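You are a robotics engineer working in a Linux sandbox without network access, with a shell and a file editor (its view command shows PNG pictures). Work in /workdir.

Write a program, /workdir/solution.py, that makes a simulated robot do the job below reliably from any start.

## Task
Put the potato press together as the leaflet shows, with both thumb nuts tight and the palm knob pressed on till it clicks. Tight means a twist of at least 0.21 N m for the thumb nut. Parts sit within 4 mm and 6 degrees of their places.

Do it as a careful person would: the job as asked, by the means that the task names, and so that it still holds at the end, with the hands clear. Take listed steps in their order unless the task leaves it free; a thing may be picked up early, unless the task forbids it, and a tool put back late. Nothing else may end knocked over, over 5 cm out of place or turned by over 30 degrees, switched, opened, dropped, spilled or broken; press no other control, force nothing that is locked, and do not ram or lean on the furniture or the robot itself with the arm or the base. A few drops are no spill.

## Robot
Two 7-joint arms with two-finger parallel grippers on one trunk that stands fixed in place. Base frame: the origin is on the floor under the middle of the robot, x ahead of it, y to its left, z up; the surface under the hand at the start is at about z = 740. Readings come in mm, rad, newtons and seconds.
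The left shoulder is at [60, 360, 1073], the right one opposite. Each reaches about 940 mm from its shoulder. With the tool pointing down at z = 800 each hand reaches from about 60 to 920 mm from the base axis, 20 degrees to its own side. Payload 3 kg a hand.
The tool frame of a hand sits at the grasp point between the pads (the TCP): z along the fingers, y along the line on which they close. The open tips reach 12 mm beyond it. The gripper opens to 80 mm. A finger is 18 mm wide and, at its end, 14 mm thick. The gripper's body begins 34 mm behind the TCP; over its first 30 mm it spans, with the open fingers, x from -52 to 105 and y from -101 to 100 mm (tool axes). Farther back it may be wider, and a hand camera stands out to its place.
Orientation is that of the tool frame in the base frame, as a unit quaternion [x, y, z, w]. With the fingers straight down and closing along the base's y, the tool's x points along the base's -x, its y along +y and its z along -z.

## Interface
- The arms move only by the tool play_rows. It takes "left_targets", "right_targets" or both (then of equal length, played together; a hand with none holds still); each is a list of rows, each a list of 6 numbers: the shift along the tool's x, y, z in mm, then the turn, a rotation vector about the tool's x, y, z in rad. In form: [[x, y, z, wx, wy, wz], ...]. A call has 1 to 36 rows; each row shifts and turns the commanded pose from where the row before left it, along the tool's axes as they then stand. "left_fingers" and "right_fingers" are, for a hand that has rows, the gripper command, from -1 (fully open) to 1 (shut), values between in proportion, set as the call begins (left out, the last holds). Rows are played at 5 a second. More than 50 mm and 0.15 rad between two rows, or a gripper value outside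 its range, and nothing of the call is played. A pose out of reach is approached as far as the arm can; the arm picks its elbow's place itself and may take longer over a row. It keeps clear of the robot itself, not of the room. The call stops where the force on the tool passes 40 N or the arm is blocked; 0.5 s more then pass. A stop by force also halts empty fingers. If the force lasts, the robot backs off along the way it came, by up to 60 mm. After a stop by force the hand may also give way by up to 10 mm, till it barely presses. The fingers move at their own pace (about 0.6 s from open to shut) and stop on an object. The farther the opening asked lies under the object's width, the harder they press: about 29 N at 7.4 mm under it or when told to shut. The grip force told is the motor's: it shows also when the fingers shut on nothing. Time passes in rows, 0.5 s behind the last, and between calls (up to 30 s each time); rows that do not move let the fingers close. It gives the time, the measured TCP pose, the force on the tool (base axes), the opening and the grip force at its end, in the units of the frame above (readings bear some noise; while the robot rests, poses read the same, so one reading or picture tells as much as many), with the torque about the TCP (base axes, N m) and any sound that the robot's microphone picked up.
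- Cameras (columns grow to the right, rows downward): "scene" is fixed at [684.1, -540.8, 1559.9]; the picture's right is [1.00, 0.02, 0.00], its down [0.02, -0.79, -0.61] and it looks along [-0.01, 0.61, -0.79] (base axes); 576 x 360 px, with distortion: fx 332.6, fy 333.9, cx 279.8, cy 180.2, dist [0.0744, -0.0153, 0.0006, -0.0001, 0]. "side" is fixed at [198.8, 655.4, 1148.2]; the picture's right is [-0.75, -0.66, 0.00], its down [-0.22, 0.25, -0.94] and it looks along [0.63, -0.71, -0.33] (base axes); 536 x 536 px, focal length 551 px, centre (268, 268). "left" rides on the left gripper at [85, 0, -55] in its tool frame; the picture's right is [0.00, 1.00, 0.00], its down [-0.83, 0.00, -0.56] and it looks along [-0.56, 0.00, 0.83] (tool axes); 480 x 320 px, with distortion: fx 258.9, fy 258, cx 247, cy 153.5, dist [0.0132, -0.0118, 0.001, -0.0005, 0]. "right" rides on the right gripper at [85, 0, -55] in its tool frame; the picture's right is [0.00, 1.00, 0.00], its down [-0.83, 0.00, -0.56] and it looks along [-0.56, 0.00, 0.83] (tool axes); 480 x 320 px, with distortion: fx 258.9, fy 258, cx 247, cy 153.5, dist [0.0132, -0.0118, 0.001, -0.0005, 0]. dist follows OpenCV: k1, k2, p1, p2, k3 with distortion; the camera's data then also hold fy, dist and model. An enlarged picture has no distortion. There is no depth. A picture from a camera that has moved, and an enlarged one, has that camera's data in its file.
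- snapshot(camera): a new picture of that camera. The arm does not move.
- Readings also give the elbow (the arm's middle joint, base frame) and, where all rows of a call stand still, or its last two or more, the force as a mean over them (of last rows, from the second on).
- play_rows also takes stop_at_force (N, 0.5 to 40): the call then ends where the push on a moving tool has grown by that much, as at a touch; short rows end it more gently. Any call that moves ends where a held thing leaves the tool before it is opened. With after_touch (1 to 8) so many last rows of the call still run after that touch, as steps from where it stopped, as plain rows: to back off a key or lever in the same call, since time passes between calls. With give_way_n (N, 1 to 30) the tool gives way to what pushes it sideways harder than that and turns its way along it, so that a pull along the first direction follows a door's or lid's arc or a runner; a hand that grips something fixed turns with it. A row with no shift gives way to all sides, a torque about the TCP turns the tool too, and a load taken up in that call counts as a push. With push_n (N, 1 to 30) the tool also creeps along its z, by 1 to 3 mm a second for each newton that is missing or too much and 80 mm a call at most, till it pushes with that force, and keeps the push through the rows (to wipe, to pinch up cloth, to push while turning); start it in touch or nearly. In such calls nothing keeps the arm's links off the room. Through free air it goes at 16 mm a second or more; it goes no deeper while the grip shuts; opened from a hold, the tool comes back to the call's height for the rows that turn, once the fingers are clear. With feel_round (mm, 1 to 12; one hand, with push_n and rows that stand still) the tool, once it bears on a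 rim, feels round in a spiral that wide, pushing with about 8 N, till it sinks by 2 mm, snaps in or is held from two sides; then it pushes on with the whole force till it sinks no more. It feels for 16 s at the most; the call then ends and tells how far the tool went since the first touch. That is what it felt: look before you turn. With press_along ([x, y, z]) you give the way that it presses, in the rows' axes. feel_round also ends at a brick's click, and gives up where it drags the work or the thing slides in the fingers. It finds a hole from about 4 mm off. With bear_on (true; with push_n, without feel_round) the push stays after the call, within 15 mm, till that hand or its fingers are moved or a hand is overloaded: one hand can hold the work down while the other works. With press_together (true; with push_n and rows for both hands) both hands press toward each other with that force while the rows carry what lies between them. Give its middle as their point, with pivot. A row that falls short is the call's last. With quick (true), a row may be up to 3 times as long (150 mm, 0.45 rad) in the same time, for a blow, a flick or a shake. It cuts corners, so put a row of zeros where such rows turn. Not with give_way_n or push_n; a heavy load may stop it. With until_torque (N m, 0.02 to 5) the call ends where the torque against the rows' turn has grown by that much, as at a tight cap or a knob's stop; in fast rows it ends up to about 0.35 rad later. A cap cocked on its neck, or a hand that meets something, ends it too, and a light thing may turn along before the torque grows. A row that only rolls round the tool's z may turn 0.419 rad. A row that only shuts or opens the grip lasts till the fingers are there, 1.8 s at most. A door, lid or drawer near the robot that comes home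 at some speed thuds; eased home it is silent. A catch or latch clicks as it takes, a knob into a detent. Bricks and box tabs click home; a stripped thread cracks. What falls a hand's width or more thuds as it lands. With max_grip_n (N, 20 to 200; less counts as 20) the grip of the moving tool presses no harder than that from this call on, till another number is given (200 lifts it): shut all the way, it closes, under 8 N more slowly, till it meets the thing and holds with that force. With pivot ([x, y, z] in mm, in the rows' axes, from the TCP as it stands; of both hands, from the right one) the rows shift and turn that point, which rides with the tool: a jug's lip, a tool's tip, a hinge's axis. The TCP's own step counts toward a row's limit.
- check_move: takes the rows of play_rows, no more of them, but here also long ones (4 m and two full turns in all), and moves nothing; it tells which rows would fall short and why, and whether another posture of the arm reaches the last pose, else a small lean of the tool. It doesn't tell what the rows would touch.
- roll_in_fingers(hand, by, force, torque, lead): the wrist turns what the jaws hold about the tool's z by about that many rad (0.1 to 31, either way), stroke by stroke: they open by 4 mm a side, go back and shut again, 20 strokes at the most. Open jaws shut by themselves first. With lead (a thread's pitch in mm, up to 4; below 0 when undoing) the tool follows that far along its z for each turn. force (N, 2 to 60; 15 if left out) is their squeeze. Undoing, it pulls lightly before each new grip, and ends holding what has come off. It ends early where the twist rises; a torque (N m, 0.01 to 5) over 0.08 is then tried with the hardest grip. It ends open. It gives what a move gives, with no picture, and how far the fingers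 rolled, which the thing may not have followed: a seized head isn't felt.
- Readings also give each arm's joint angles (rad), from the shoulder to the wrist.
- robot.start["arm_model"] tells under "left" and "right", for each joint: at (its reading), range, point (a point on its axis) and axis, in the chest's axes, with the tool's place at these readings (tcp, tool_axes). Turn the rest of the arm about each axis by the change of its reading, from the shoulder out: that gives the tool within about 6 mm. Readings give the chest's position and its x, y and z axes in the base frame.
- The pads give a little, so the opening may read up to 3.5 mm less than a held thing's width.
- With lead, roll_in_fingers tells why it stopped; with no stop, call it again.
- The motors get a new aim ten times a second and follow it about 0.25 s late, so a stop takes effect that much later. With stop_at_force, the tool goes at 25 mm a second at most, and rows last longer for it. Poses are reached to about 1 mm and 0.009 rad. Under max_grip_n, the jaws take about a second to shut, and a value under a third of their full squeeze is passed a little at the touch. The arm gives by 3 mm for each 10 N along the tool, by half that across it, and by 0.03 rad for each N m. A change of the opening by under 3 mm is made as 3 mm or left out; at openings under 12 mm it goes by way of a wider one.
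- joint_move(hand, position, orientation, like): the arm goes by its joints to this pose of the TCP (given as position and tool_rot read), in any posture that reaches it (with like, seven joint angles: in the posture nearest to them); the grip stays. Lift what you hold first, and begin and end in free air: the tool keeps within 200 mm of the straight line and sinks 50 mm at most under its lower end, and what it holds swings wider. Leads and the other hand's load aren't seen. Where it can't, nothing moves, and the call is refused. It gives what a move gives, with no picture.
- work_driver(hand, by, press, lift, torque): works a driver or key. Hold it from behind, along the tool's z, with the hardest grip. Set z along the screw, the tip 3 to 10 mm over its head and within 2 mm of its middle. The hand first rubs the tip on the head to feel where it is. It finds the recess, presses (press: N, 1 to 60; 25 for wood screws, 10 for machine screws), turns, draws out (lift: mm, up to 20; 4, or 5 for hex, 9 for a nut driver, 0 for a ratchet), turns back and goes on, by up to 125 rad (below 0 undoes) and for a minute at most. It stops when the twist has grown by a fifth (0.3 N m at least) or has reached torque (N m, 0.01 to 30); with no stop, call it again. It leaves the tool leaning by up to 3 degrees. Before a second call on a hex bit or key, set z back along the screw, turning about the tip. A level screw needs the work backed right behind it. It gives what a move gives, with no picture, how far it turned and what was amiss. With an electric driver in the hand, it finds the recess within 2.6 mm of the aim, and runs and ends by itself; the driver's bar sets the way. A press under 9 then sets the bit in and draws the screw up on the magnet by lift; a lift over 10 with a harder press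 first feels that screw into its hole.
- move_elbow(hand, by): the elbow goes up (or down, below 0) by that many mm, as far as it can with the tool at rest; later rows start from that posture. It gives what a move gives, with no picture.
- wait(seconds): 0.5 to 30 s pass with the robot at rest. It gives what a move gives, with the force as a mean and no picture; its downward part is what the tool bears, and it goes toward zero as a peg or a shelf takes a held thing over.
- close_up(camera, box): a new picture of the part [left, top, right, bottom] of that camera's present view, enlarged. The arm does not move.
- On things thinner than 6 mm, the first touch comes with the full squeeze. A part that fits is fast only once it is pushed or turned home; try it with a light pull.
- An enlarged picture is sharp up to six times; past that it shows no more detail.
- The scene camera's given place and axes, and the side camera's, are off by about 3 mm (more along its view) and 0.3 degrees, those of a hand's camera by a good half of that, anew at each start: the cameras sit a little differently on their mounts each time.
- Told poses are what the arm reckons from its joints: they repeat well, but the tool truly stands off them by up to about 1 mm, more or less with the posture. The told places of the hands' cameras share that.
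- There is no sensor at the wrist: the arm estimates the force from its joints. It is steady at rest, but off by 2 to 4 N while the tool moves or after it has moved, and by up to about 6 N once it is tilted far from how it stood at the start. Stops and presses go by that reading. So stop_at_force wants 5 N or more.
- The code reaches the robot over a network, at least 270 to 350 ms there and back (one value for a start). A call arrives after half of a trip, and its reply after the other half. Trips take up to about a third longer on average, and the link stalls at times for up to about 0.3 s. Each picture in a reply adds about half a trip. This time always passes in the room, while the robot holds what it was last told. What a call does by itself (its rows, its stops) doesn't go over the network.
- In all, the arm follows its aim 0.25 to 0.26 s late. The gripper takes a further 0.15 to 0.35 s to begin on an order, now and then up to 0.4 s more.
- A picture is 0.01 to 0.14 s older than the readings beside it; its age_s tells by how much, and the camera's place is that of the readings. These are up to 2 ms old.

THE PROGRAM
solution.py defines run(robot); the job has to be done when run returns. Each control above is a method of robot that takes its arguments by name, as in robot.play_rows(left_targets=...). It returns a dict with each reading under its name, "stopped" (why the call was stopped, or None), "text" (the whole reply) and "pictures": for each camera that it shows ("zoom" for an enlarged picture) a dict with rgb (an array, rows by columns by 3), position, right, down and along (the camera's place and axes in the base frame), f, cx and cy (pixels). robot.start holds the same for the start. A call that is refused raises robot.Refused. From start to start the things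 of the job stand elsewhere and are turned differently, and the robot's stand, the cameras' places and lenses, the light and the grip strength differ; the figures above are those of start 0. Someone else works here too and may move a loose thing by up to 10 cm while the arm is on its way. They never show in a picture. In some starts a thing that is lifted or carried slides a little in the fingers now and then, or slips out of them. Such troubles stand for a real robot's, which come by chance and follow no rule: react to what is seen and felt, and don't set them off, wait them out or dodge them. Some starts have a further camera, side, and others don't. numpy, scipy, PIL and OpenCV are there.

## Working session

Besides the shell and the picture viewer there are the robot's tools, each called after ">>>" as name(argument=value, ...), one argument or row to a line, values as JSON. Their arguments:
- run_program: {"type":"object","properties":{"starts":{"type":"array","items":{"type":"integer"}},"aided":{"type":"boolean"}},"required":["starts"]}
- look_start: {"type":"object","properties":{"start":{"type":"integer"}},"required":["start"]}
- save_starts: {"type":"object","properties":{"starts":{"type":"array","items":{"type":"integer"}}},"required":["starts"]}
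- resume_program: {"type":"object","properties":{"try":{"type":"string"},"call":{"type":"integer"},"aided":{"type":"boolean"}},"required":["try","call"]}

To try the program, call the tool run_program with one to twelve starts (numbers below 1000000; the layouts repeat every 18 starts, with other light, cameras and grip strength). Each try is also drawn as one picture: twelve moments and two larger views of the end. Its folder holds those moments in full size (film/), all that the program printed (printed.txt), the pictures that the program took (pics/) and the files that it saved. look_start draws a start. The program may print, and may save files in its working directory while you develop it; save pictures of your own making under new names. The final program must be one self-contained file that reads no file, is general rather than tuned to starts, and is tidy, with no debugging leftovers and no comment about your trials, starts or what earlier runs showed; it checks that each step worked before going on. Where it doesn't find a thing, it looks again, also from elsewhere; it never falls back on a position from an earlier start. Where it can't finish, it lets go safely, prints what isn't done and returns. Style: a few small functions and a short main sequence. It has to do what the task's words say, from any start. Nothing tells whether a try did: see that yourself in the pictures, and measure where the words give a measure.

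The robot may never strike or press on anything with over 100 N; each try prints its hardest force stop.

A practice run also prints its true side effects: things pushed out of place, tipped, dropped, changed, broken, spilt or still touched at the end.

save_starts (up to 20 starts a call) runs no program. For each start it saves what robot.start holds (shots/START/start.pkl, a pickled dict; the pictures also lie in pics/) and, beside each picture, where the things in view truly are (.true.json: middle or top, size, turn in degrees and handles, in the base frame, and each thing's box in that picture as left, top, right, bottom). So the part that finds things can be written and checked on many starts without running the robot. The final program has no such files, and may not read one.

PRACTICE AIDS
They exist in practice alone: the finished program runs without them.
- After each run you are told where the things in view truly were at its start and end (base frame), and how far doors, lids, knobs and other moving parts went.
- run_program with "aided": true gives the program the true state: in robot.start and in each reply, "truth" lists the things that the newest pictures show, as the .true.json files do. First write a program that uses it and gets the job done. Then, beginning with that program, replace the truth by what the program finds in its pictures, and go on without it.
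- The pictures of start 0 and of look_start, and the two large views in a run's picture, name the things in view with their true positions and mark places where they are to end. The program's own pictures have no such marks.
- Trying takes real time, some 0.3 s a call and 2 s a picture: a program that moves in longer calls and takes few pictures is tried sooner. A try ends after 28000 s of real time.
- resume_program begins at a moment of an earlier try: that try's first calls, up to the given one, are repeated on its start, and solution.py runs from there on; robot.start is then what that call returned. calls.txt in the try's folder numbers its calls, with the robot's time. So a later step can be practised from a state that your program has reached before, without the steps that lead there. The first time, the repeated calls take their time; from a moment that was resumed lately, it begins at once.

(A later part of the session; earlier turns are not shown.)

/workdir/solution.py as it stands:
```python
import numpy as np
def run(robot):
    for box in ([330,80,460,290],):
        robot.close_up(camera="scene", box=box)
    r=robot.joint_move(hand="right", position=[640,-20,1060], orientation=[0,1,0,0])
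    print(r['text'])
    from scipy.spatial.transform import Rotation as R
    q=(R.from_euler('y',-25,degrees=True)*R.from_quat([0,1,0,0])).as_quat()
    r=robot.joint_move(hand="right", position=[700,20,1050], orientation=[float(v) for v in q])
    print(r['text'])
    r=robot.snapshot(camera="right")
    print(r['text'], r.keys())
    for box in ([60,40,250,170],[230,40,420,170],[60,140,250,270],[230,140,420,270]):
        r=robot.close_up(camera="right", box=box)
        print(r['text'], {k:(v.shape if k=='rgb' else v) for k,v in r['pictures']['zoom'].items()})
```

View /workdir/runs/002_start0/film.png

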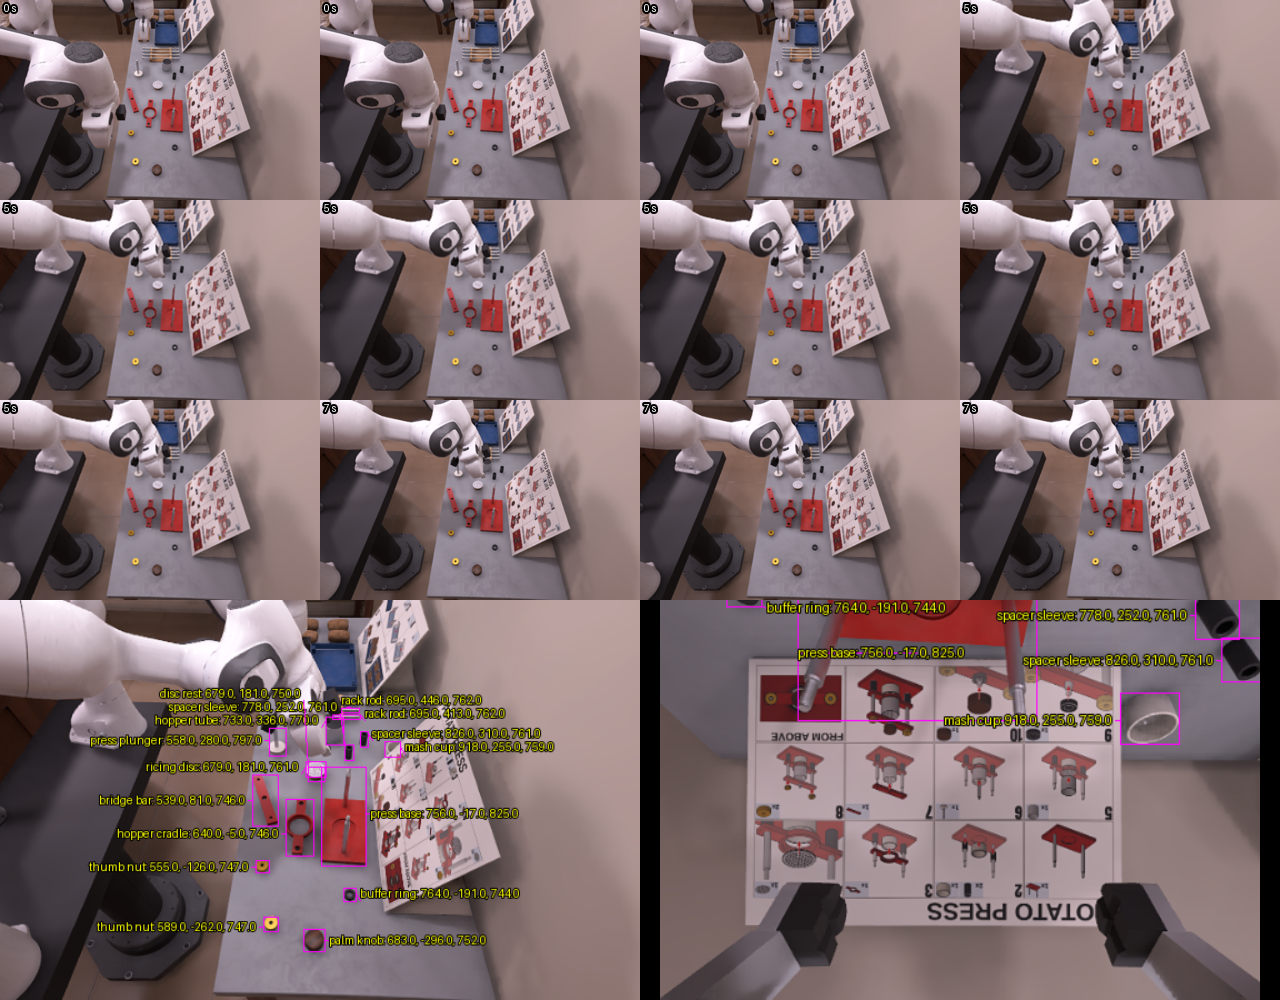

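View /workdir/pics/leaf.png

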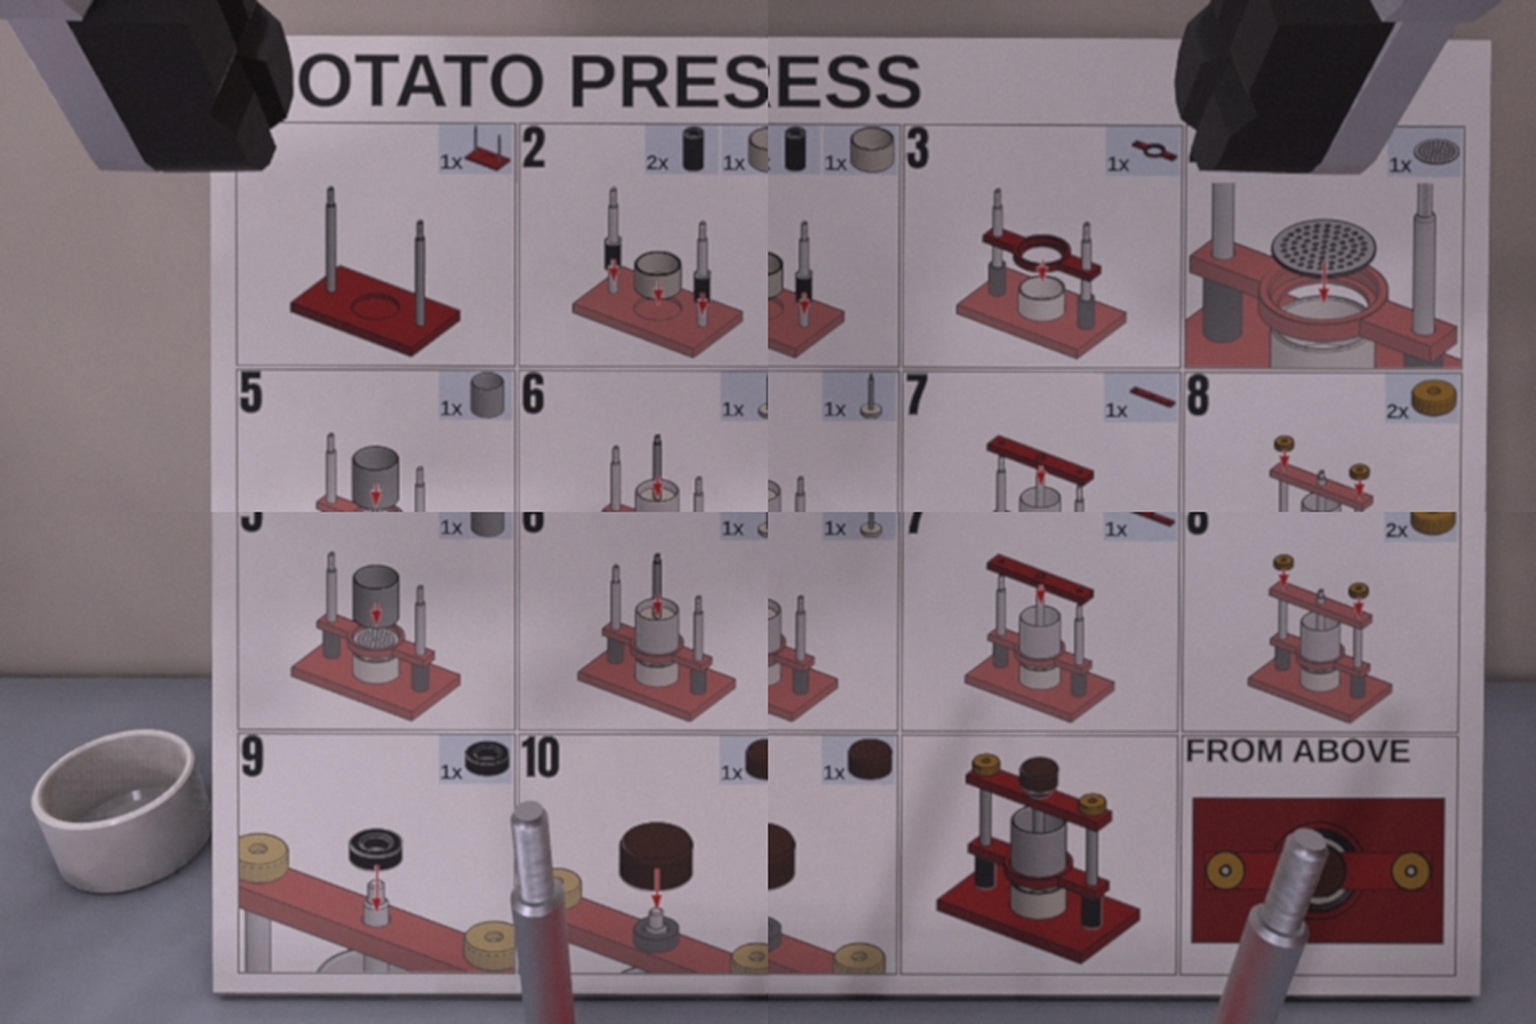

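```bash
mkdir -p /workdir/dev; cd /workdir; cat > dev/exp_base.py <<'E'
import numpy as np, pickle
from scipy.spatial.transform import Rotation as Rot
def orient(yaw=0,pitch=0):
    # pitch>0: fingers lean forward (camera goes under)
    return Rot.from_euler('z',yaw,degrees=True)*Rot.from_euler('y',-pitch,degrees=True)*Rot.from_quat([0,1,0,0])
class B:
    def __init__(s,robot):
        s.r=robot; s.last=robot.start; s.log=[]
    def pose(s,h): return np.array(s.last[h+'_position']), Rot.from_quat(s.last[h+'_tool_rot'])
    def go(s,h,p,R,fingers=None,step=45,**kw):
        p0,R0=s.pose(h); p=np.array(p,float)
        rv=(R0.inv()*R).as_rotvec()
        n=max(1,int(np.ceil(max(np.linalg.norm(p-p0)/step,np.linalg.norm(rv)/0.14))))
        rows=[]
        for i in range(n):
            Ri=R0*Rot.from_rotvec(rv*i/n)
            rows.append([float(v) for v in [*Ri.inv().apply((p-p0)/n),*(rv/n)]])
        for k in range(0,n,36):
            a={h+'_targets':rows[k:k+36]}
            if fingers is not None: a[h+'_fingers']=fingers
            s.last=s.r.play_rows(**a,**kw)
            if s.last['stopped']: break
        p1,R1=s.pose(h)
        print('go',h,np.round(p,1),'err',np.round(p1-p,1),np.round((R.inv()*R1).as_rotvec(),3),s.last['stopped'],s.last[h+'_wrist_force'],s.last[h+'_gripper_width'],list(s.last.get('pictures',{})),s.last['time'])
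        return s.last
    def cam(s,h,c,R):
        return s.go(h,np.array(c)-R.apply([85,0,-55]),R)
    def zoom(s,h,pic,P,rad,tag):
        d=np.array(P)-pic['position']; z=d@pic['along']
        u=pic['cx']+pic['f']*(d@pic['right'])/z; v=pic['cy']+pic['f']*(d@pic['down'])/z
        hh=max(rad*pic['f']/z,320/12); hw=hh*1.5
        H,W=pic['rgb'].shape[:2]
        box=[max(0,u-hw),max(0,v-hh),min(W,u+hw),min(H,v+hh)]
        r=s.r.close_up(camera=h,box=[int(round(b)) for b in box])
        s.log.append((tag,r['pictures']['zoom']))
        return r['pictures']['zoom']
    def snap(s,h,tag):
        r=s.r.snapshot(camera=h); s.log.append((tag,r['pictures'][h])); return r['pictures'][h]
    def save(s): pickle.dump(s.log,open('log.pkl','wb'))
E
cat dev/exp_base.py > solution.py; cat >> solution.py <<'E'
def run(robot):
    b=B(robot)
    T={}
    for t in robot.start['truth']: T.setdefault(t['name'],[]).append(t)
    print(robot.start['truth'][0])
    b.go('right',[500,-250,1050],orient())
    # left hand looks at the left things
    for name,rad in [('press plunger',62),('ricing disc',38),('hopper tube',48),('spacer sleeve',28),('mash cup',42)]:
        c=np.array(T[name][-1]['centre'])
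        for tag,pitch,dz in (('top',-34,230),('obl',10,200)):
            R=orient(0,pitch); al=R.apply([-0.56,0,0.83])
            b.cam('left',c+[0,0,0]-al*(dz+(60 if name=='press plunger' else 20))/-al[2],R)
            pic=b.snap('left',name+tag+'0')
            b.zoom('left',pic,c,rad,name+tag)
    b.go('left',[500,350,1050],orient())
    for name,rad in [('thumb nut',22),('buffer ring',20),('palm knob',30),('hopper cradle',62),('bridge bar',64),('press base',90)]:
        c=np.array(T[name][-1]['centre'])
        for tag,pitch,dz in (('top',-34,230),('obl',10,200)):
            R=orient(0,pitch); al=R.apply([-0.56,0,0.83])
            if name in('hopper cradle','bridge bar','press base'): dz=290
            b.cam('right',c-al*dz/-al[2],R)
            pic=b.snap('right',name+tag+'0')
            b.zoom('right',pic,c,rad,name+tag)
    b.save()
E
```

```text
(no output)
```

>>> run_program(
  starts=[0],
  aided=true,
)

```text
start 0: the program ran to its end; ended at 82 s after 68 calls; force stops 0; side effects: none; picture: runs/003_start0/film.png
truly, at the start (base frame, mm): press base middle [756.0, -17.0, 825.0], turned -93.0 degrees; mash cup middle [918.0, 255.0, 759.0], turned 116.0 degrees; spacer sleeve middle [826.0, 310.0, 761.0], turned -58.0 degrees; spacer sleeve middle [778.0, 252.0, 761.0], turned -17.0 degrees; hopper cradle middle [640.0, -5.0, 746.0], turned -92.0 degrees; ricing disc middle [679.0, 181.0, 761.0], turned -100.0 degrees; hopper tube middle [733.0, 336.0, 770.0], turned 166.0 degrees; press plunger middle [558.0, 280.0, 797.0], turned -27.0 degrees; bridge bar middle [539.0, 81.0, 746.0], turned -70.0 degrees; buffer ring middle [764.0, -191.0, 744.0], turned 172.0 degrees; thumb nut middle [555.0, -126.0, 747.0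], turned 96.0 degrees; thumb nut middle [589.0, -262.0, 747.0], turned 53.0 degrees; palm knob middle [683.0, -296.0, 752.0], turned -140.0 degrees; rack rod middle [695.0, 413.0, 762.0], turned 0.0 degrees; rack rod middle [695.0, 446.0, 762.0], turned 0.0 degrees; disc rest middle [679.0, 181.0, 750.0], turned -100.0 degrees
truly, at the end (base frame, mm): press base middle [756.0, -17.0, 825.0], turned -93.0 degrees; mash cup middle [918.0, 255.0, 759.0], turned 116.0 degrees; spacer sleeve middle [826.0, 310.0, 761.0], turned -58.0 degrees; spacer sleeve middle [778.0, 252.0, 761.0], turned -17.0 degrees; hopper cradle middle [640.0, -5.0, 746.0], turned -92.0 degrees; ricing disc middle [679.0, 181.0, 761.0], turned -100.0 degrees; hopper tube middle [733.0, 336.0, 770.0], turned 166.0 degrees; press plunger middle [558.0, 280.0, 797.0], turned -27.0 degrees; bridge bar middle [539.0, 81.0, 746.0], turned -70.0 degrees; buffer ring middle [764.0, -191.0, 744.0], turned 172.0 degrees; thumb nut middle [555.0, -126.0, 747.0], turned 96.0 degrees; thumb nut middle [589.0, -262.0, 747.0], turned 53.0 degrees; palm knob middle [683.0, -296.0, 752.0], turned -140.0 degrees; rack rod middle [695.0, 413.0, 762.0], turned 0.0 degrees; rack rod middle [695.0, 446.0, 762.0], turned 0.0 degrees; rack rod middle [695.0, 479.0, 762.0], turned 0.0 degrees
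.  993.9] err [-0.2 -0.1  0. ] [ 0.    -0.001  0.   ] None [-0.3, -0.8, 0.0] 80.0 [] 2.8
go left [ 400.1  280.  1017.6] err [ 0.5 -0.4  0.5] [-0.004 -0.004  0.002] None [-0.8, -0.6, -1.7] 80.0 [] 6.6
go left [718.7 181.  917.9] err [-5.  2.  0.] [ 0.006 -0.009 -0.   ] None [-0.8, -1.3, -0.4] 80.0 [] 11.1
go left [559.8 181.  941.6] err [0.8 0.1 0.8] [0.    0.006 0.002] None [-0.7, 0.5, -2.4] 80.0 [] 15.2
go left [772.7 336.  926.9] err [-23.4 -15.7   2.1] [ 0.001 -0.082 -0.002] None [-0.1, -1.9, -0.7] 80.0 [] 18.9
go left [613.8 336.  950.6] err [-0.6 -0.4  0.1] [ 0.001 -0.006  0.006] None [2.0, 0.3, -1.6] 80.0 [] 22.2
go left [817.7 252.  917.9] err [-50.4  22.9   7.8] [ 0.001 -0.191 -0.004] None [-2.2, 0.3, -0.8] 80.0 [] 26.1
go left [658.8 252.  941.6] err [ 0.2 -1.3 -0.6] [ 0.004  0.004 -0.002] None [-0.3, 1.8, -0.4] 80.0 [] 29.8
go left [957.7 255.  915.9] err [-148.4   -1.2   13.6] [ 0.001 -0.377  0.004] None [-2.1, 0.2, -0.9] 80.0 [] 34.0
go left [798.8 255.  939.6] err [-0.5 -0.4 -0.4] [-0.007  0.    -0.007] None [-0.2, 1.2, -2.5] 80.0 [] 36.8
go left [ 500.  350. 1050.] err [ 0.3  1.6 -0.8] [ 0.004 -0.004  0.008] None [0.2, 0.4, -1.1] 80.0 [] 40.1
go right [ 628.7 -262.   883.9] err [-0.5 -0.5  1.6] [-0.002 -0.001 -0.001] None [1.2, -0.5, -1.3] 80.0 [] 42.7
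go right [ 489.1 -262.   907.6] err [ 0.3  0.5 -0.2] [ 0.002 -0.002 -0.002] None [0.8, -0.8, -0.8] 80.0 [] 45.7
go right [ 803.7 -191.   880.9] err [-54.6 -12.6   3.2] [ 0.001 -0.129 -0.004] None [0.7, -0.6, -1.3] 80.0 [] 49.3
go right [ 664.1 -191.   904.6] err [0.4 0.3 0. ] [-0.001  0.     0.008] None [1.5, -0.3, -1.4] 80.0 [] 53.2
go right [ 722.7 -296.   888.9] err [0.5 0.1 1.6] [-0.004 -0.007  0.001] None [0.6, -0.3, -0.8] 80.0 [] 56.2
go right [ 583.1 -296.   912.6] err [-0.5 -0.1 -0.7] [ 0.006  0.002 -0.005] None [1.0, 0.3, -0.8] 80.0 [] 59.3
go right [679.7  -5.  942.9] err [ -8.1 -21.2  -2.6] [ 0.005 -0.055 -0.003] None [1.3, 0.0, -0.6] 80.0 [] 63.2
go right [453.1  -5.  996.6] err [-0.1  0.3  1.3] [0.    0.002 0.004] None [0.3, 0.0, -0.8] 80.0 [] 67.0
go right [578.7  81.  942.9] err [-0.5 -0.3  0.1] [-0.002 -0.001 -0.007] None [1.1, -0.1, 0.1] 80.0 [] 70.1
go right [352.1  81.  996.6] err [ 1.   1.2 -0.9] [-0.001 -0.002  0.006] None [1.3, -0.3, -0.5] 80.0 [] 73.2
go right [ 795.7  -17.  1021.9] err [-123.3   28.3   -7.9] [ 0.006 -0.211  0.002] None [1.6, 0.2, 0.0] 80.0 [] 77.2
go right [ 569.1  -17.  1075.6] err [ 0.5  0.9 -0.3] [0.    0.002 0.004] None [0.8, 0.2, -0.5] 80.0 [] 81.1
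```

```bash
cd /workdir; cat > dev/sheet.py <<'E'
import sys,pickle,cv2,numpy as np
def sheet(items,out,cols=4,scale=1.0,bright=1.0):
    ims=[]
    for tag,im in items:
        im=np.clip(im.astype(np.float32)*bright,0,255).astype(np.uint8)
        im=cv2.resize(im,(int(480*scale),int(320*scale)),interpolation=cv2.INTER_CUBIC).copy()
        cv2.putText(im,tag,(3,14),0,0.45,(0,255,0),1); ims.append(im)
    while len(ims)%cols: ims.append(np.zeros_like(ims[0]))
    cv2.imwrite(out,np.vstack([np.hstack(ims[i:i+cols]) for i in range(0,len(ims),cols)])[...,::-1])
E
python3 - <<'E'
import sys; sys.path.insert(0,'dev')
from sheet import *
L=pickle.load(open('runs/003_start0/log.pkl','rb'))
z=[(t,p['rgb']) for t,p in L if not t.endswith('0')]
sheet(z[:12],'pics/a.png',4); sheet(z[12:],'pics/b.png',4)
E
```

```text
(no output)
```

View /workdir/pics/a.png

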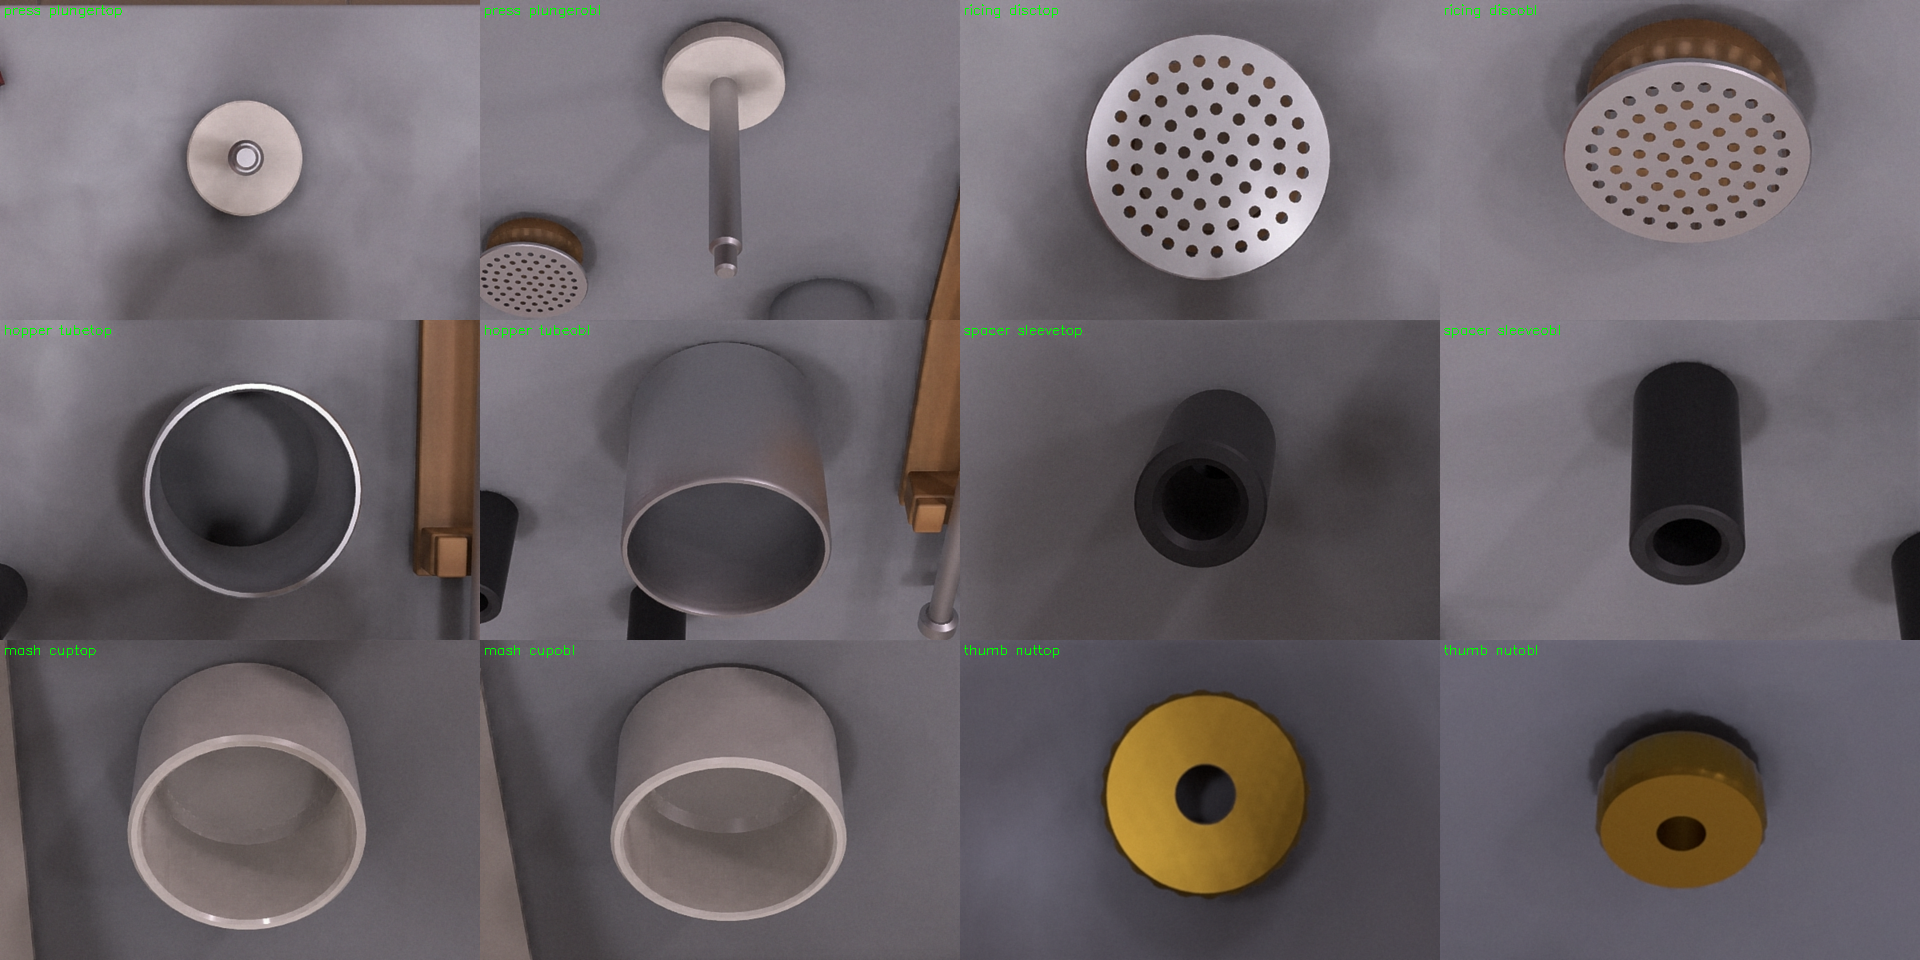

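View /workdir/pics/b.png

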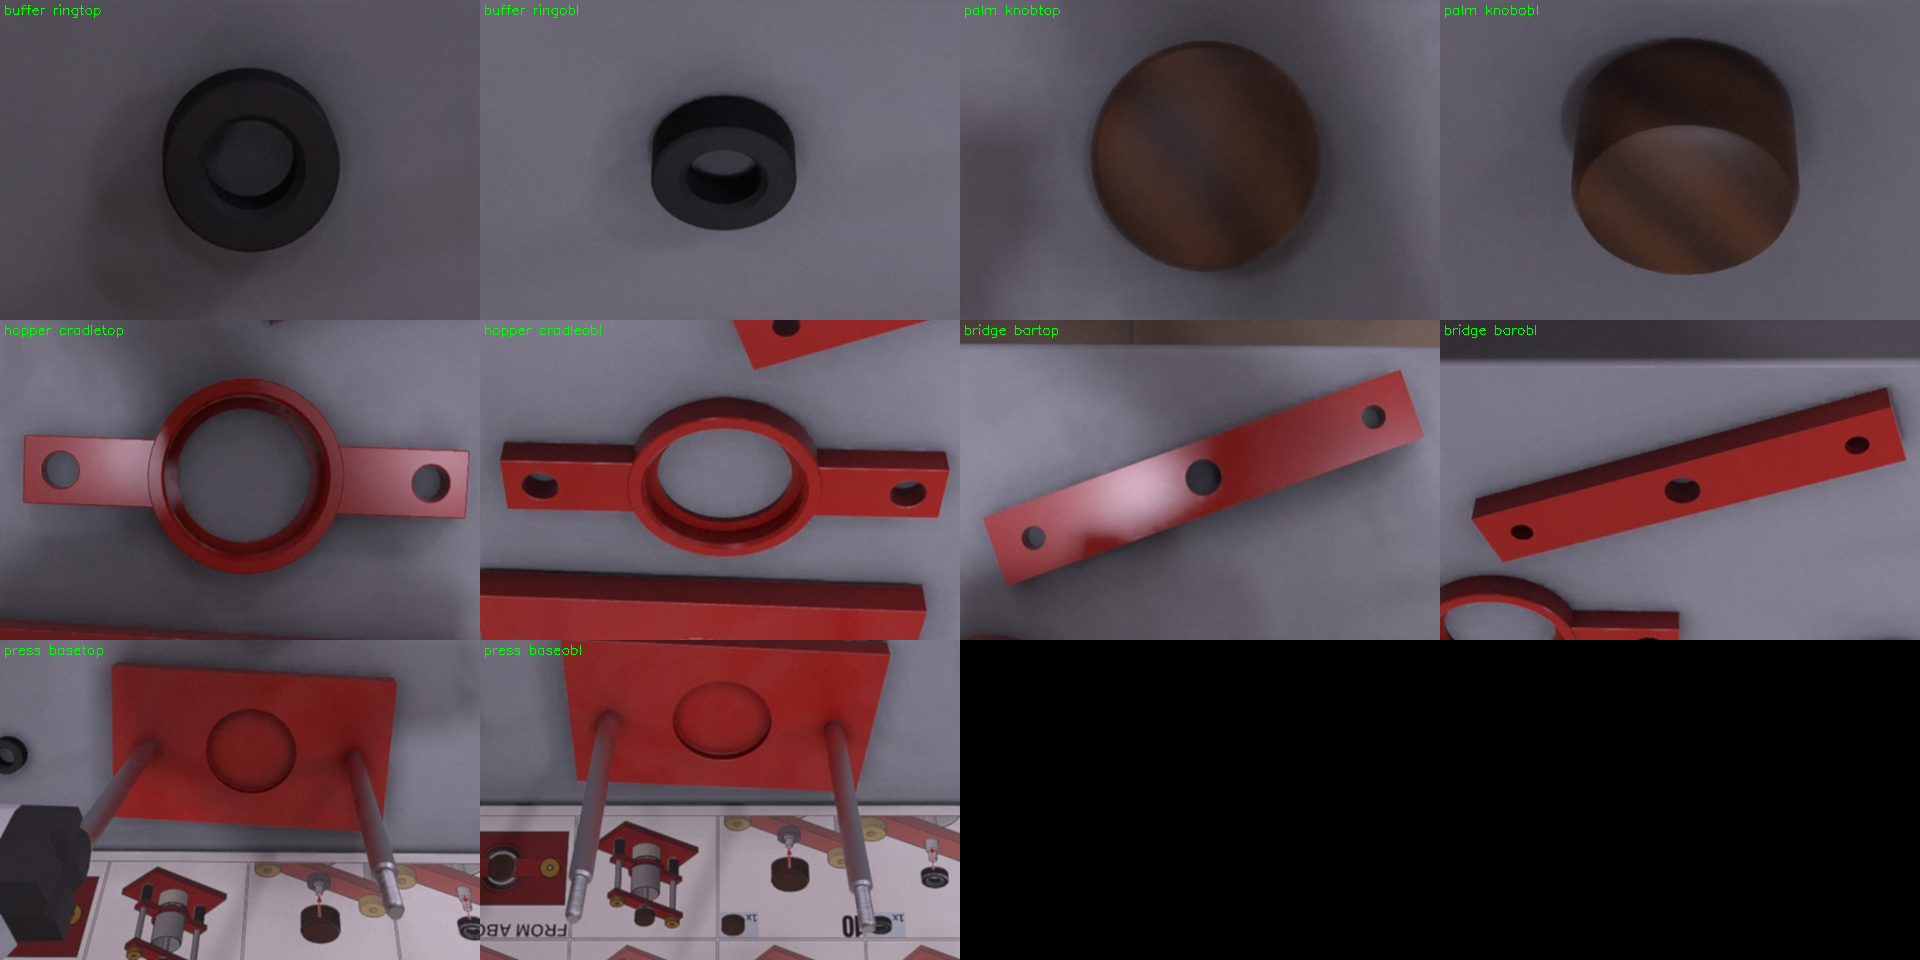

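```bash
cd /workdir; python3 - <<'E'
import json,glob
S={}
for f in glob.glob('shots/*/pics/*.true.json'):
    for t in json.load(open(f))['things']: S.setdefault(t['name'],set()).add((tuple(t['size']),tuple(t['foot_top_z']),tuple(k for k in t if k not in('name','centre','size','yaw','tilt','foot_top_z','box'))))
for k,v in S.items(): print(k,v)
E
cat > dev/geo.py <<'E'
import numpy as np, cv2
def project(pic,P):
    d=np.asarray(P,float)-pic['position']; z=d@pic['along']
    x=d@pic['right']/z; y=d@pic['down']/z
    if 'dist' in pic:
        k1,k2,p1,p2,k3=pic['dist']; r2=x*x+y*y; g=1+r2*(k1+r2*(k2+r2*k3))
        x,y=x*g+2*p1*x*y+p2*(r2+2*x*x), y*g+p1*(r2+2*y*y)+2*p2*x*y
    return np.stack([pic['cx']+pic['f']*x,pic['cy']+pic.get('fy',pic['f'])*y],-1)
def ray(pic,uv):
    uv=np.asarray(uv,float)
    x=(uv[...,0]-pic['cx'])/pic['f']; y=(uv[...,1]-pic['cy'])/pic.get('fy',pic['f'])
    return x[...,None]*pic['right']+y[...,None]*pic['down']+pic['along']
def onz(pic,uv,z):
    d=ray(pic,uv); return pic['position']+d*((z-pic['position'][2])/d[...,2])[...,None]
def rect(pic,c,e1,e2,w,h,res):
    a=(np.arange(int(w/res))+.5)*res-w/2; b=(np.arange(int(h/res))+.5)*res-h/2
    P=np.array(c,float)+a[None,:,None]*np.array(e1)+b[:,None,None]*np.array(e2)
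    uv=(project(pic,P)-0.5).astype(np.float32)
    return cv2.remap(pic['rgb'],uv[...,0],uv[...,1],cv2.INTER_CUBIC)
def grid(im,w,h,res,step=5):
    im=im.copy()
    for a in np.arange(-int(w/2/step)*step,w/2,step):
        x=int((a+w/2)/res); cv2.line(im,(x,0),(x,8),(0,255,0),1); cv2.line(im,(x,im.shape[0]//2-3),(x,im.shape[0]//2+3),(0,255,0),1)
        if a%(2*step)==0: cv2.putText(im,'%d'%a,(x-6,20),0,0.35,(0,255,0),1)
    for a in np.arange(-int(h/2/step)*step,h/2,step):
        y=int((a+h/2)/res); cv2.line(im,(0,y),(8,y),(0,255,0),1); cv2.line(im,(im.shape[1]//2-3,y),(im.shape[1]//2+3,y),(0,255,0),1)
        if a%(2*step)==0: cv2.putText(im,'%d'%a,(10,y+4),0,0.35,(0,255,0),1)
    return im
E
python3 - <<'E'
import sys,pickle; sys.path.insert(0,'dev')
from geo import *
from scipy.optimize import least_squares
L=dict(pickle.load(open('runs/003_start0/log.pkl','rb')))
# radial profile of edges at given plane
def prof(tag,c,z,rmax):
    pic=L[tag]; g=pic['rgb'].astype(np.float32)
    th=np.linspace(0,2*np.pi,180,endpoint=False); r=np.arange(1,rmax,0.05)
    def pol(c):
        P=np.stack([c[0]+np.cos(th)[:,None]*r,c[1]+np.sin(th)[:,None]*r,z+0*np.cos(th)[:,None]*r],-1)
        uv=(project(pic,P)-.5).astype(np.float32)
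        im=cv2.remap(g,uv[...,0],uv[...,1],cv2.INTER_LINEAR)
        from scipy.ndimage import gaussian_filter1d as gf
        d=np.sqrt(np.linalg.norm(gf(np.log(im+10),3,axis=1,order=1),axis=2))
        return d.mean(0)
    best=max(((pol((c[0]+dx,c[1]+dy)).max(),dx,dy) for dx in np.arange(-4,4.1,.5) for dy in np.arange(-4,4.1,.5)))
    best=max(((pol((c[0]+dx,c[1]+dy)).max(),dx,dy) for dx in best[1]+np.arange(-.5,.51,.1) for dy in best[2]+np.arange(-.5,.51,.1)))
    p=pol((c[0]+best[1],c[1]+best[2]))
    from scipy.signal import find_peaks
    pk,_=find_peaks(p,prominence=0.006)
    print(tag,z,np.round(best[1:],1),[(round(float(r[i]),2),round(float(p[i]),3)) for i in pk])
for v in('top','obl'):
    prof('press plunger'+v,(558,280),750,30)
    prof('press plunger'+v,(558,280),855,8)
    prof('ricing disc'+v,(679,181),762,33)
    prof('hopper tube'+v,(733,336),800,33)
    prof('spacer sleeve'+v,(778,252),782,13)
    prof('mash cup'+v,(918,255),778,33)
    prof('thumb nut'+v,(589,-262),755,17)
    prof('buffer ring'+v,(764,-191),749,15)
    prof('palm knob'+v,(683,-296),764,23)
    prof('hopper cradle'+v,(640,-5),752,40)
    for s in(1,-1):
        a=np.radians(-92); prof('hopper cradle'+v,(640+s*70*np.cos(a),-5+s*70*np.sin(a)),752,10)
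    for s in(1,0,-1):
        a=np.radians(-70); prof('bridge bar'+v,(539+s*70*np.cos(a),81+s*70*np.sin(a)),752,10)
    prof('press base'+v,(756,-17),752,38)
E
cat dev/exp_base.py > solution.py; cat >> solution.py <<'E'
def run(robot):
    b=B(robot)
    b.go('right',[550,-100,950],orient())
    # left camera looks horizontally toward -y
    def lookat(c,t):
        al=np.array(t,float)-c; al/=np.linalg.norm(al)
        right=-np.cross(al,[0,0,1.]); right/=np.linalg.norm(right); down=np.cross(al,right)
        M=np.c_[right,down,al]; C=np.c_[[0,1,0],[-0.8262,0,-0.5634],[-0.5634,0,0.8262]]
        return Rot.from_matrix(M@C.T)
    c=np.array([550,250,1000.])
    R=lookat(c,[550,-100,1000])
    r=robot.joint_move(hand='left',position=[float(v) for v in c-R.apply([85,0,-55])],orientation=[float(v) for v in R.as_quat()]); b.last=r
    print(r['left_position'],r['left_joint angles'])
    pic=b.snap('left','side0'); b.zoom('left',pic,[520,-100,1030],110,'side')
    b.zoom('left',pic,[550,-100,970],45,'sidef')
    b.go('right',[550,-100,950],orient(90))
    pic=b.snap('left','front0'); b.zoom('left',pic,[550,-100,1030],110,'front')
    b.go('right',[550,-100,950],orient(90),fingers=0.3)
    b.zoom('left',pic,[550,-100,970],45,'frontf')
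    for f in(-1,-0.5,0,0.5,1):
        b.last=robot.play_rows(right_targets=[[0]*6]*2,right_fingers=f); print(f,b.last['right_gripper_width'],b.last['right_finger_force'])
        b.snap('right','fing%g'%f)
    print(b.last['text']); print(b.last.keys())
    b.save()
E
```

```text
press base {((190.0, 110.0, 170.0), (740.0, 910.0), ())}
mash cup {((60.0, 60.0, 38.0), (740.0, 778.0), ())}
spacer sleeve {((22.0, 22.0, 42.0), (740.0, 782.0), ())}
hopper cradle {((168.0, 74.0, 12.0), (740.0, 752.0), ())}
ricing disc {((59.0, 59.0, 2.0), (760.0, 762.0), ())}
hopper tube {((60.0, 60.0, 60.0), (740.0, 800.0), ())}
press plunger {((52.0, 52.0, 115.0), (740.0, 855.0), ())}
bridge bar {((172.0, 28.0, 12.0), (740.0, 752.0), ())}
buffer ring {((26.0, 26.0, 9.0), (740.0, 749.0), ())}
thumb nut {((30.0, 30.0, 15.0), (740.0, 755.0), ())}
palm knob {((42.0, 42.0, 24.0), (740.0, 764.0), ())}
disc rest {((50.0, 50.0, 20.0), (740.0, 760.0), ())}
rack rod {((244.0, 14.0, 14.0), (754.0, 770.0), ())}
press plungertop 750 [-0.7  2.6] [(3.5, 0.066), (4.45, 0.287), (5.6, 0.225), (6.7, 0.246), (8.1, 0.255), (25.75, 0.18)]
press plungertop 855 [-0.7  1.9] [(3.05, 0.33), (3.85, 0.255), (4.6, 0.28), (5.55, 0.284), (7.2, 0.051)]
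ricing disctop 762 [-0.6  2.1] [(1.35, 0.461), (4.5, 0.197), (6.9, 0.175), (10.2, 0.189), (12.6, 0.176), (15.95, 0.182), (18.35, 0.192), (21.45, 0.178), (23.95, 0.173), (28.85, 0.329)]
hopper tubetop 800 [-0.3  1.3] [(2.3, 0.056), (3.9, 0.06), (10.35, 0.083), (12.7, 0.077), (13.95, 0.091), (16.5, 0.076), (19.7, 0.069), (27.35, 0.403), (28.75, 0.332), (29.3, 0.153)]
spacer sleevetop 782 [-2.   2.1] [(1.2, 0.133), (2.2, 0.135), (2.95, 0.137), (3.5, 0.133), (4.4, 0.143), (5.05, 0.142), (6.4, 0.305), (7.5, 0.171), (10.9, 0.247)]
mash cuptop 778 [-3.1  1.9] [(1.2, 0.048), (1.7, 0.055), (2.75, 0.068), (9.7, 0.054), (26.15, 0.203), (27.85, 0.078), (29.4, 0.258)]
thumb nuttop 755 [-0.9  0.9] [(1.2, 0.102), (2.3, 0.107), (3.15, 0.107), (4.3, 0.437), (11.6, 0.06), (14.3, 0.371), (14.8, 0.278)]
buffer ringtop 749 [-0.3  1. ] [(1.55, 0.069), (4.8, 0.16), (6.8, 0.227), (8.0, 0.165), (10.65, 0.077), (12.65, 0.142), (13.2, 0.301), (14.7, 0.131)]
palm knobtop 764 [-0.8  1.2] [(1.4, 0.064), (2.4, 0.065), (16.55, 0.076), (20.75, 0.223)]
hopper cradletop 752 [-1.4  1.8] [(5.1, 0.046), (26.05, 0.155), (30.3, 0.163), (31.15, 0.172), (32.2, 0.218), (37.35, 0.202)]
hopper cradletop 752 [-1.3  1.3] [(1.55, 0.049), (2.8, 0.052), (5.4, 0.096), (7.4, 0.22)]
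hopper cradletop 752 [-1.7  2.2] [(3.95, 0.098), (7.35, 0.275)]
bridge bartop 752 [-1.1  0.5] [(1.95, 0.091), (4.6, 0.218)]
bridge bartop 752 [-1.1  1.2] [(1.3, 0.063), (6.95, 0.255)]
bridge bartop 752 [-1.2  2.3] [(1.8, 0.105), (4.55, 0.233)]
press basetop 752 [1.1 0.6] [(2.95, 0.048), (5.1, 0.049), (12.0, 0.049), (29.8, 0.118), (31.35, 0.192)]
press plungerobl 750 [1.5 1.9] [(5.3, 0.089), (8.1, 0.059), (24.65, 0.061), (26.25, 0.214)]
press plungerobl 855 [-3.7  1.9] [(2.15, 0.083), (3.95, 0.157)]
ricing discobl 762 [-0.8  1.9] [(1.4, 0.335), (4.45, 0.153), (6.95, 0.136), (10.2, 0.14), (12.7, 0.134), (15.95, 0.136), (18.4, 0.139), (21.5, 0.128), (23.95, 0.162), (28.8, 0.186), (29.55, 0.116), (30.8, 0.095)]
hopper tubeobl 800 [-1.   1.7] [(1.95, 0.056), (22.1, 0.066), (27.4, 0.289), (28.75, 0.176)]
spacer sleeveobl 782 [-3.6  1.8] [(1.55, 0.146), (1.9, 0.137), (2.5, 0.134), (3.0, 0.132), (3.55, 0.126), (4.3, 0.126), (6.3, 0.419), (9.15, 0.104), (10.1, 0.138), (11.3, 0.185)]
mash cupobl 778 [-2.8  1.9] [(1.25, 0.056), (2.0, 0.052), (4.3, 0.068), (26.15, 0.221), (29.4, 0.253)]
thumb nutobl 755 [0.3 0.8] [(2.8, 0.117), (3.65, 0.13), (4.3, 0.429), (14.15, 0.239)]
buffer ringobl 749 [-0.1  1.1] [(1.25, 0.158), (6.4, 0.186), (13.1, 0.321)]
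palm knobobl 764 [-1.   1.2] [(1.8, 0.067), (7.8, 0.064), (19.55, 0.256)]
hopper cradleobl 752 [-1.7  1.5] [(16.45, 0.085), (18.65, 0.085), (23.5, 0.092), (30.7, 0.182), (37.45, 0.132)]
hopper cradleobl 752 [-1.   1.2] [(1.45, 0.079), (3.25, 0.101), (6.8, 0.219)]
hopper cradleobl 752 [-1.4  2. ] [(3.65, 0.104), (6.75, 0.227)]
bridge barobl 752 [0.4 1. ] [(4.3, 0.322)]
bridge barobl 752 [0.6 1.6] [(1.75, 0.076), (2.8, 0.079), (6.95, 0.246)]
bridge barobl 752 [0.7 2.4] [(1.95, 0.091), (4.4, 0.314), (9.5, 0.053)]
press baseobl 752 [2.3 1.5] [(3.45, 0.05), (5.6, 0.047), (10.7, 0.047), (28.4, 0.116), (31.2, 0.193)]
```

>>> run_program(
  starts=[0],
)

```text
start 0: the program ran to its end; ended at 24 s after 20 calls; force stops 0; side effects: none; picture: runs/004_start0/film.png
truly, at the start (base frame, mm): press base middle [756.0, -17.0, 825.0], turned -93.0 degrees; mash cup middle [918.0, 255.0, 759.0], turned 116.0 degrees; spacer sleeve middle [826.0, 310.0, 761.0], turned -58.0 degrees; spacer sleeve middle [778.0, 252.0, 761.0], turned -17.0 degrees; hopper cradle middle [640.0, -5.0, 746.0], turned -92.0 degrees; ricing disc middle [679.0, 181.0, 761.0], turned -100.0 degrees; hopper tube middle [733.0, 336.0, 770.0], turned 166.0 degrees; press plunger middle [558.0, 280.0, 797.0], turned -27.0 degrees; bridge bar middle [539.0, 81.0, 746.0], turned -70.0 degrees; buffer ring middle [764.0, -191.0, 744.0], turned 172.0 degrees; thumb nut middle [555.0, -126.0, 747.0], turned 96.0 degrees; thumb nut middle [589.0, -262.0, 747.0], turned 53.0 degrees; palm knob middle [683.0, -296.0, 752.0], turned -140.0 degrees; rack rod middle [695.0, 413.0, 762.0], turned 0.0 degrees; rack rod middle [695.0, 446.0, 762.0], turned 0.0 degrees; disc rest middle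 [679.0, 181.0, 750.0], turned -100.0 degrees
truly, at the end (base frame, mm): press base middle [756.0, -17.0, 825.0], turned -93.0 degrees; mash cup middle [918.0, 255.0, 759.0], turned 116.0 degrees; spacer sleeve middle [826.0, 310.0, 761.0], turned -58.0 degrees; spacer sleeve middle [778.0, 252.0, 761.0], turned -17.0 degrees; hopper cradle middle [640.0, -5.0, 746.0], turned -92.0 degrees; ricing disc middle [679.0, 181.0, 761.0], turned -100.0 degrees; hopper tube middle [733.0, 336.0, 770.0], turned 166.0 degrees; press plunger middle [558.0, 280.0, 797.0], turned -27.0 degrees; bridge bar middle [539.0, 81.0, 746.0], turned -70.0 degrees; buffer ring middle [764.0, -191.0, 744.0], turned 172.0 degrees; thumb nut middle [555.0, -126.0, 747.0], turned 96.0 degrees; thumb nut middle [589.0, -262.0, 747.0], turned 53.0 degrees; palm knob middle [683.0, -296.0, 752.0], turned -140.0 degrees; disc rest middle [679.0, 181.0, 750.0], turned -100.0 degrees; rack rod middle [695.0, 413.0, 762.0], turned 0.0 degrees; press leaflet middle [936.0, -20.0, 873.0], turned -90.0 degrees
go right [ 550. -100.  950.] err [0.4 0.  0.2] [0.004 0.    0.   ] None [0.6, 0.1, -1.2] 80.0 [] 1.5
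[549.7, 156.5, 1038.8] [0.047, -0.012, 0.096, 2.313, 1.18, 1.087, -2.162]
go right [ 550. -100.  950.] err [ 0.1 -0.3  0.2] [-0.001  0.004 -0.   ] None [0.7, 0.8, -1.5] 80.0 [] 10.3
go right [ 550. -100.  950.] err [ 0.   0.5 -0.1] [-0.003 -0.006 -0.   ] None [0.4, 0.7, -1.5] 28.5 [] 13.0
-1 80.0 0.1
-0.5 60.0 0.1
0 40.0 0.1
0.5 20.0 0.0
1 0.0 22.2
time: 23.7
left_position: [549.8, 156.6, 1038.8]
left_tool_rot: [0.625, 0.625, -0.329, 0.333]
left_wrist_force: [0.8, -0.1, -0.9]
left_mean force: [0.78, -0.14, -0.95]
left_ft_torque: [-0.03, 0.16, 0.14]
left_gripper_width: 80.0
left_finger_force: 0.1
left_joint angles: [0.047, -0.012, 0.096, 2.311, 1.18, 1.087, -2.162]
left_elbow: [138.1, 347.8, 1390.0]
right_position: [550.0, -99.5, 949.9]
right_tool_rot: [0.707, -0.707, -0.003, -0.001]
right_wrist_force: [0.6, 0.7, -1.5]
right_mean force: [0.53, 0.71, -1.54]
right_ft_torque: [-0.31, 0.02, 0.17]
right_gripper_width: 0.0
right_finger_force: 22.2
right_joint angles: [0.131, 0.188, 0.363, 2.178, -0.086, 0.787, -1.023]
right_elbow: [189.9, -313.0, 1368.9]
right joints allow a turn about the tool's z of: [3.142, -3.142]
chest position: [-0.0, 0.0, 1073.2]
chest axes: [[1.0, 0.0, 0.0], [0.0, 1.0, 0.0], [0.0, 0.0, 1.0]]
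dict_keys(['stopped', 'text', 'time', 'left_position', 'left_tool_rot', 'left_wrist_force', 'left_mean force', 'left_ft_torque', 'left_gripper_width', 'left_finger_force', 'left_joint angles', 'left_elbow', 'right_position', 'right_tool_rot', 'right_wrist_force', 'right_mean force', 'right_ft_torque', 'right_gripper_width', 'right_finger_force', 'right_joint angles', 'right_elbow', "right joints allow a turn about the tool's z of", 'chest position', 'chest axes', 'pictures'])
```

```bash
cd /workdir; python3 - <<'E'
import sys,pickle; sys.path.insert(0,'dev')
from geo import *
L=dict(pickle.load(open('runs/004_start0/log.pkl','rb')))
a=grid(rect(L['side0'],[550,-100,950+100],[1,0,0],[0,0,-1],300,300,.5),300,300,.5,10)
b=grid(rect(L['front0'],[550,-100,950+100],[1,0,0],[0,0,-1],300,300,.5),300,300,.5,10)
c=grid(rect(L['sidef'],[550,-60,950],[1,0,0],[0,0,-1],100,100,1/6),100,100,1/6,5)
d=grid(rect(L['frontf'],[550,-91,950],[1,0,0],[0,0,-1],100,100,1/6),100,100,1/6,5)
e=np.vstack([cv2.resize(np.hstack([L['fing-1']['rgb'],L['fing0']['rgb']]),(600,200)),cv2.resize(L['fing1']['rgb'],(600,400))])
L3=dict(pickle.load(open('runs/003_start0/log.pkl','rb')))
f=np.hstack([grid(rect(L3['press plungerobl'],[557.3,282,800],[0,1,0],[0,0,-1],50,120,.2),50,120,.2),grid(rect(L3['press baseobl'],[760,54.5,850],[0,1,0],[0,0,-1],70,120,.2),70,120,.2)])
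cv2.imwrite('pics/a.png',np.vstack([np.hstack([a,b,f]),np.hstack([c,d,e])])[...,::-1])
E
```

```text
(no output)
```

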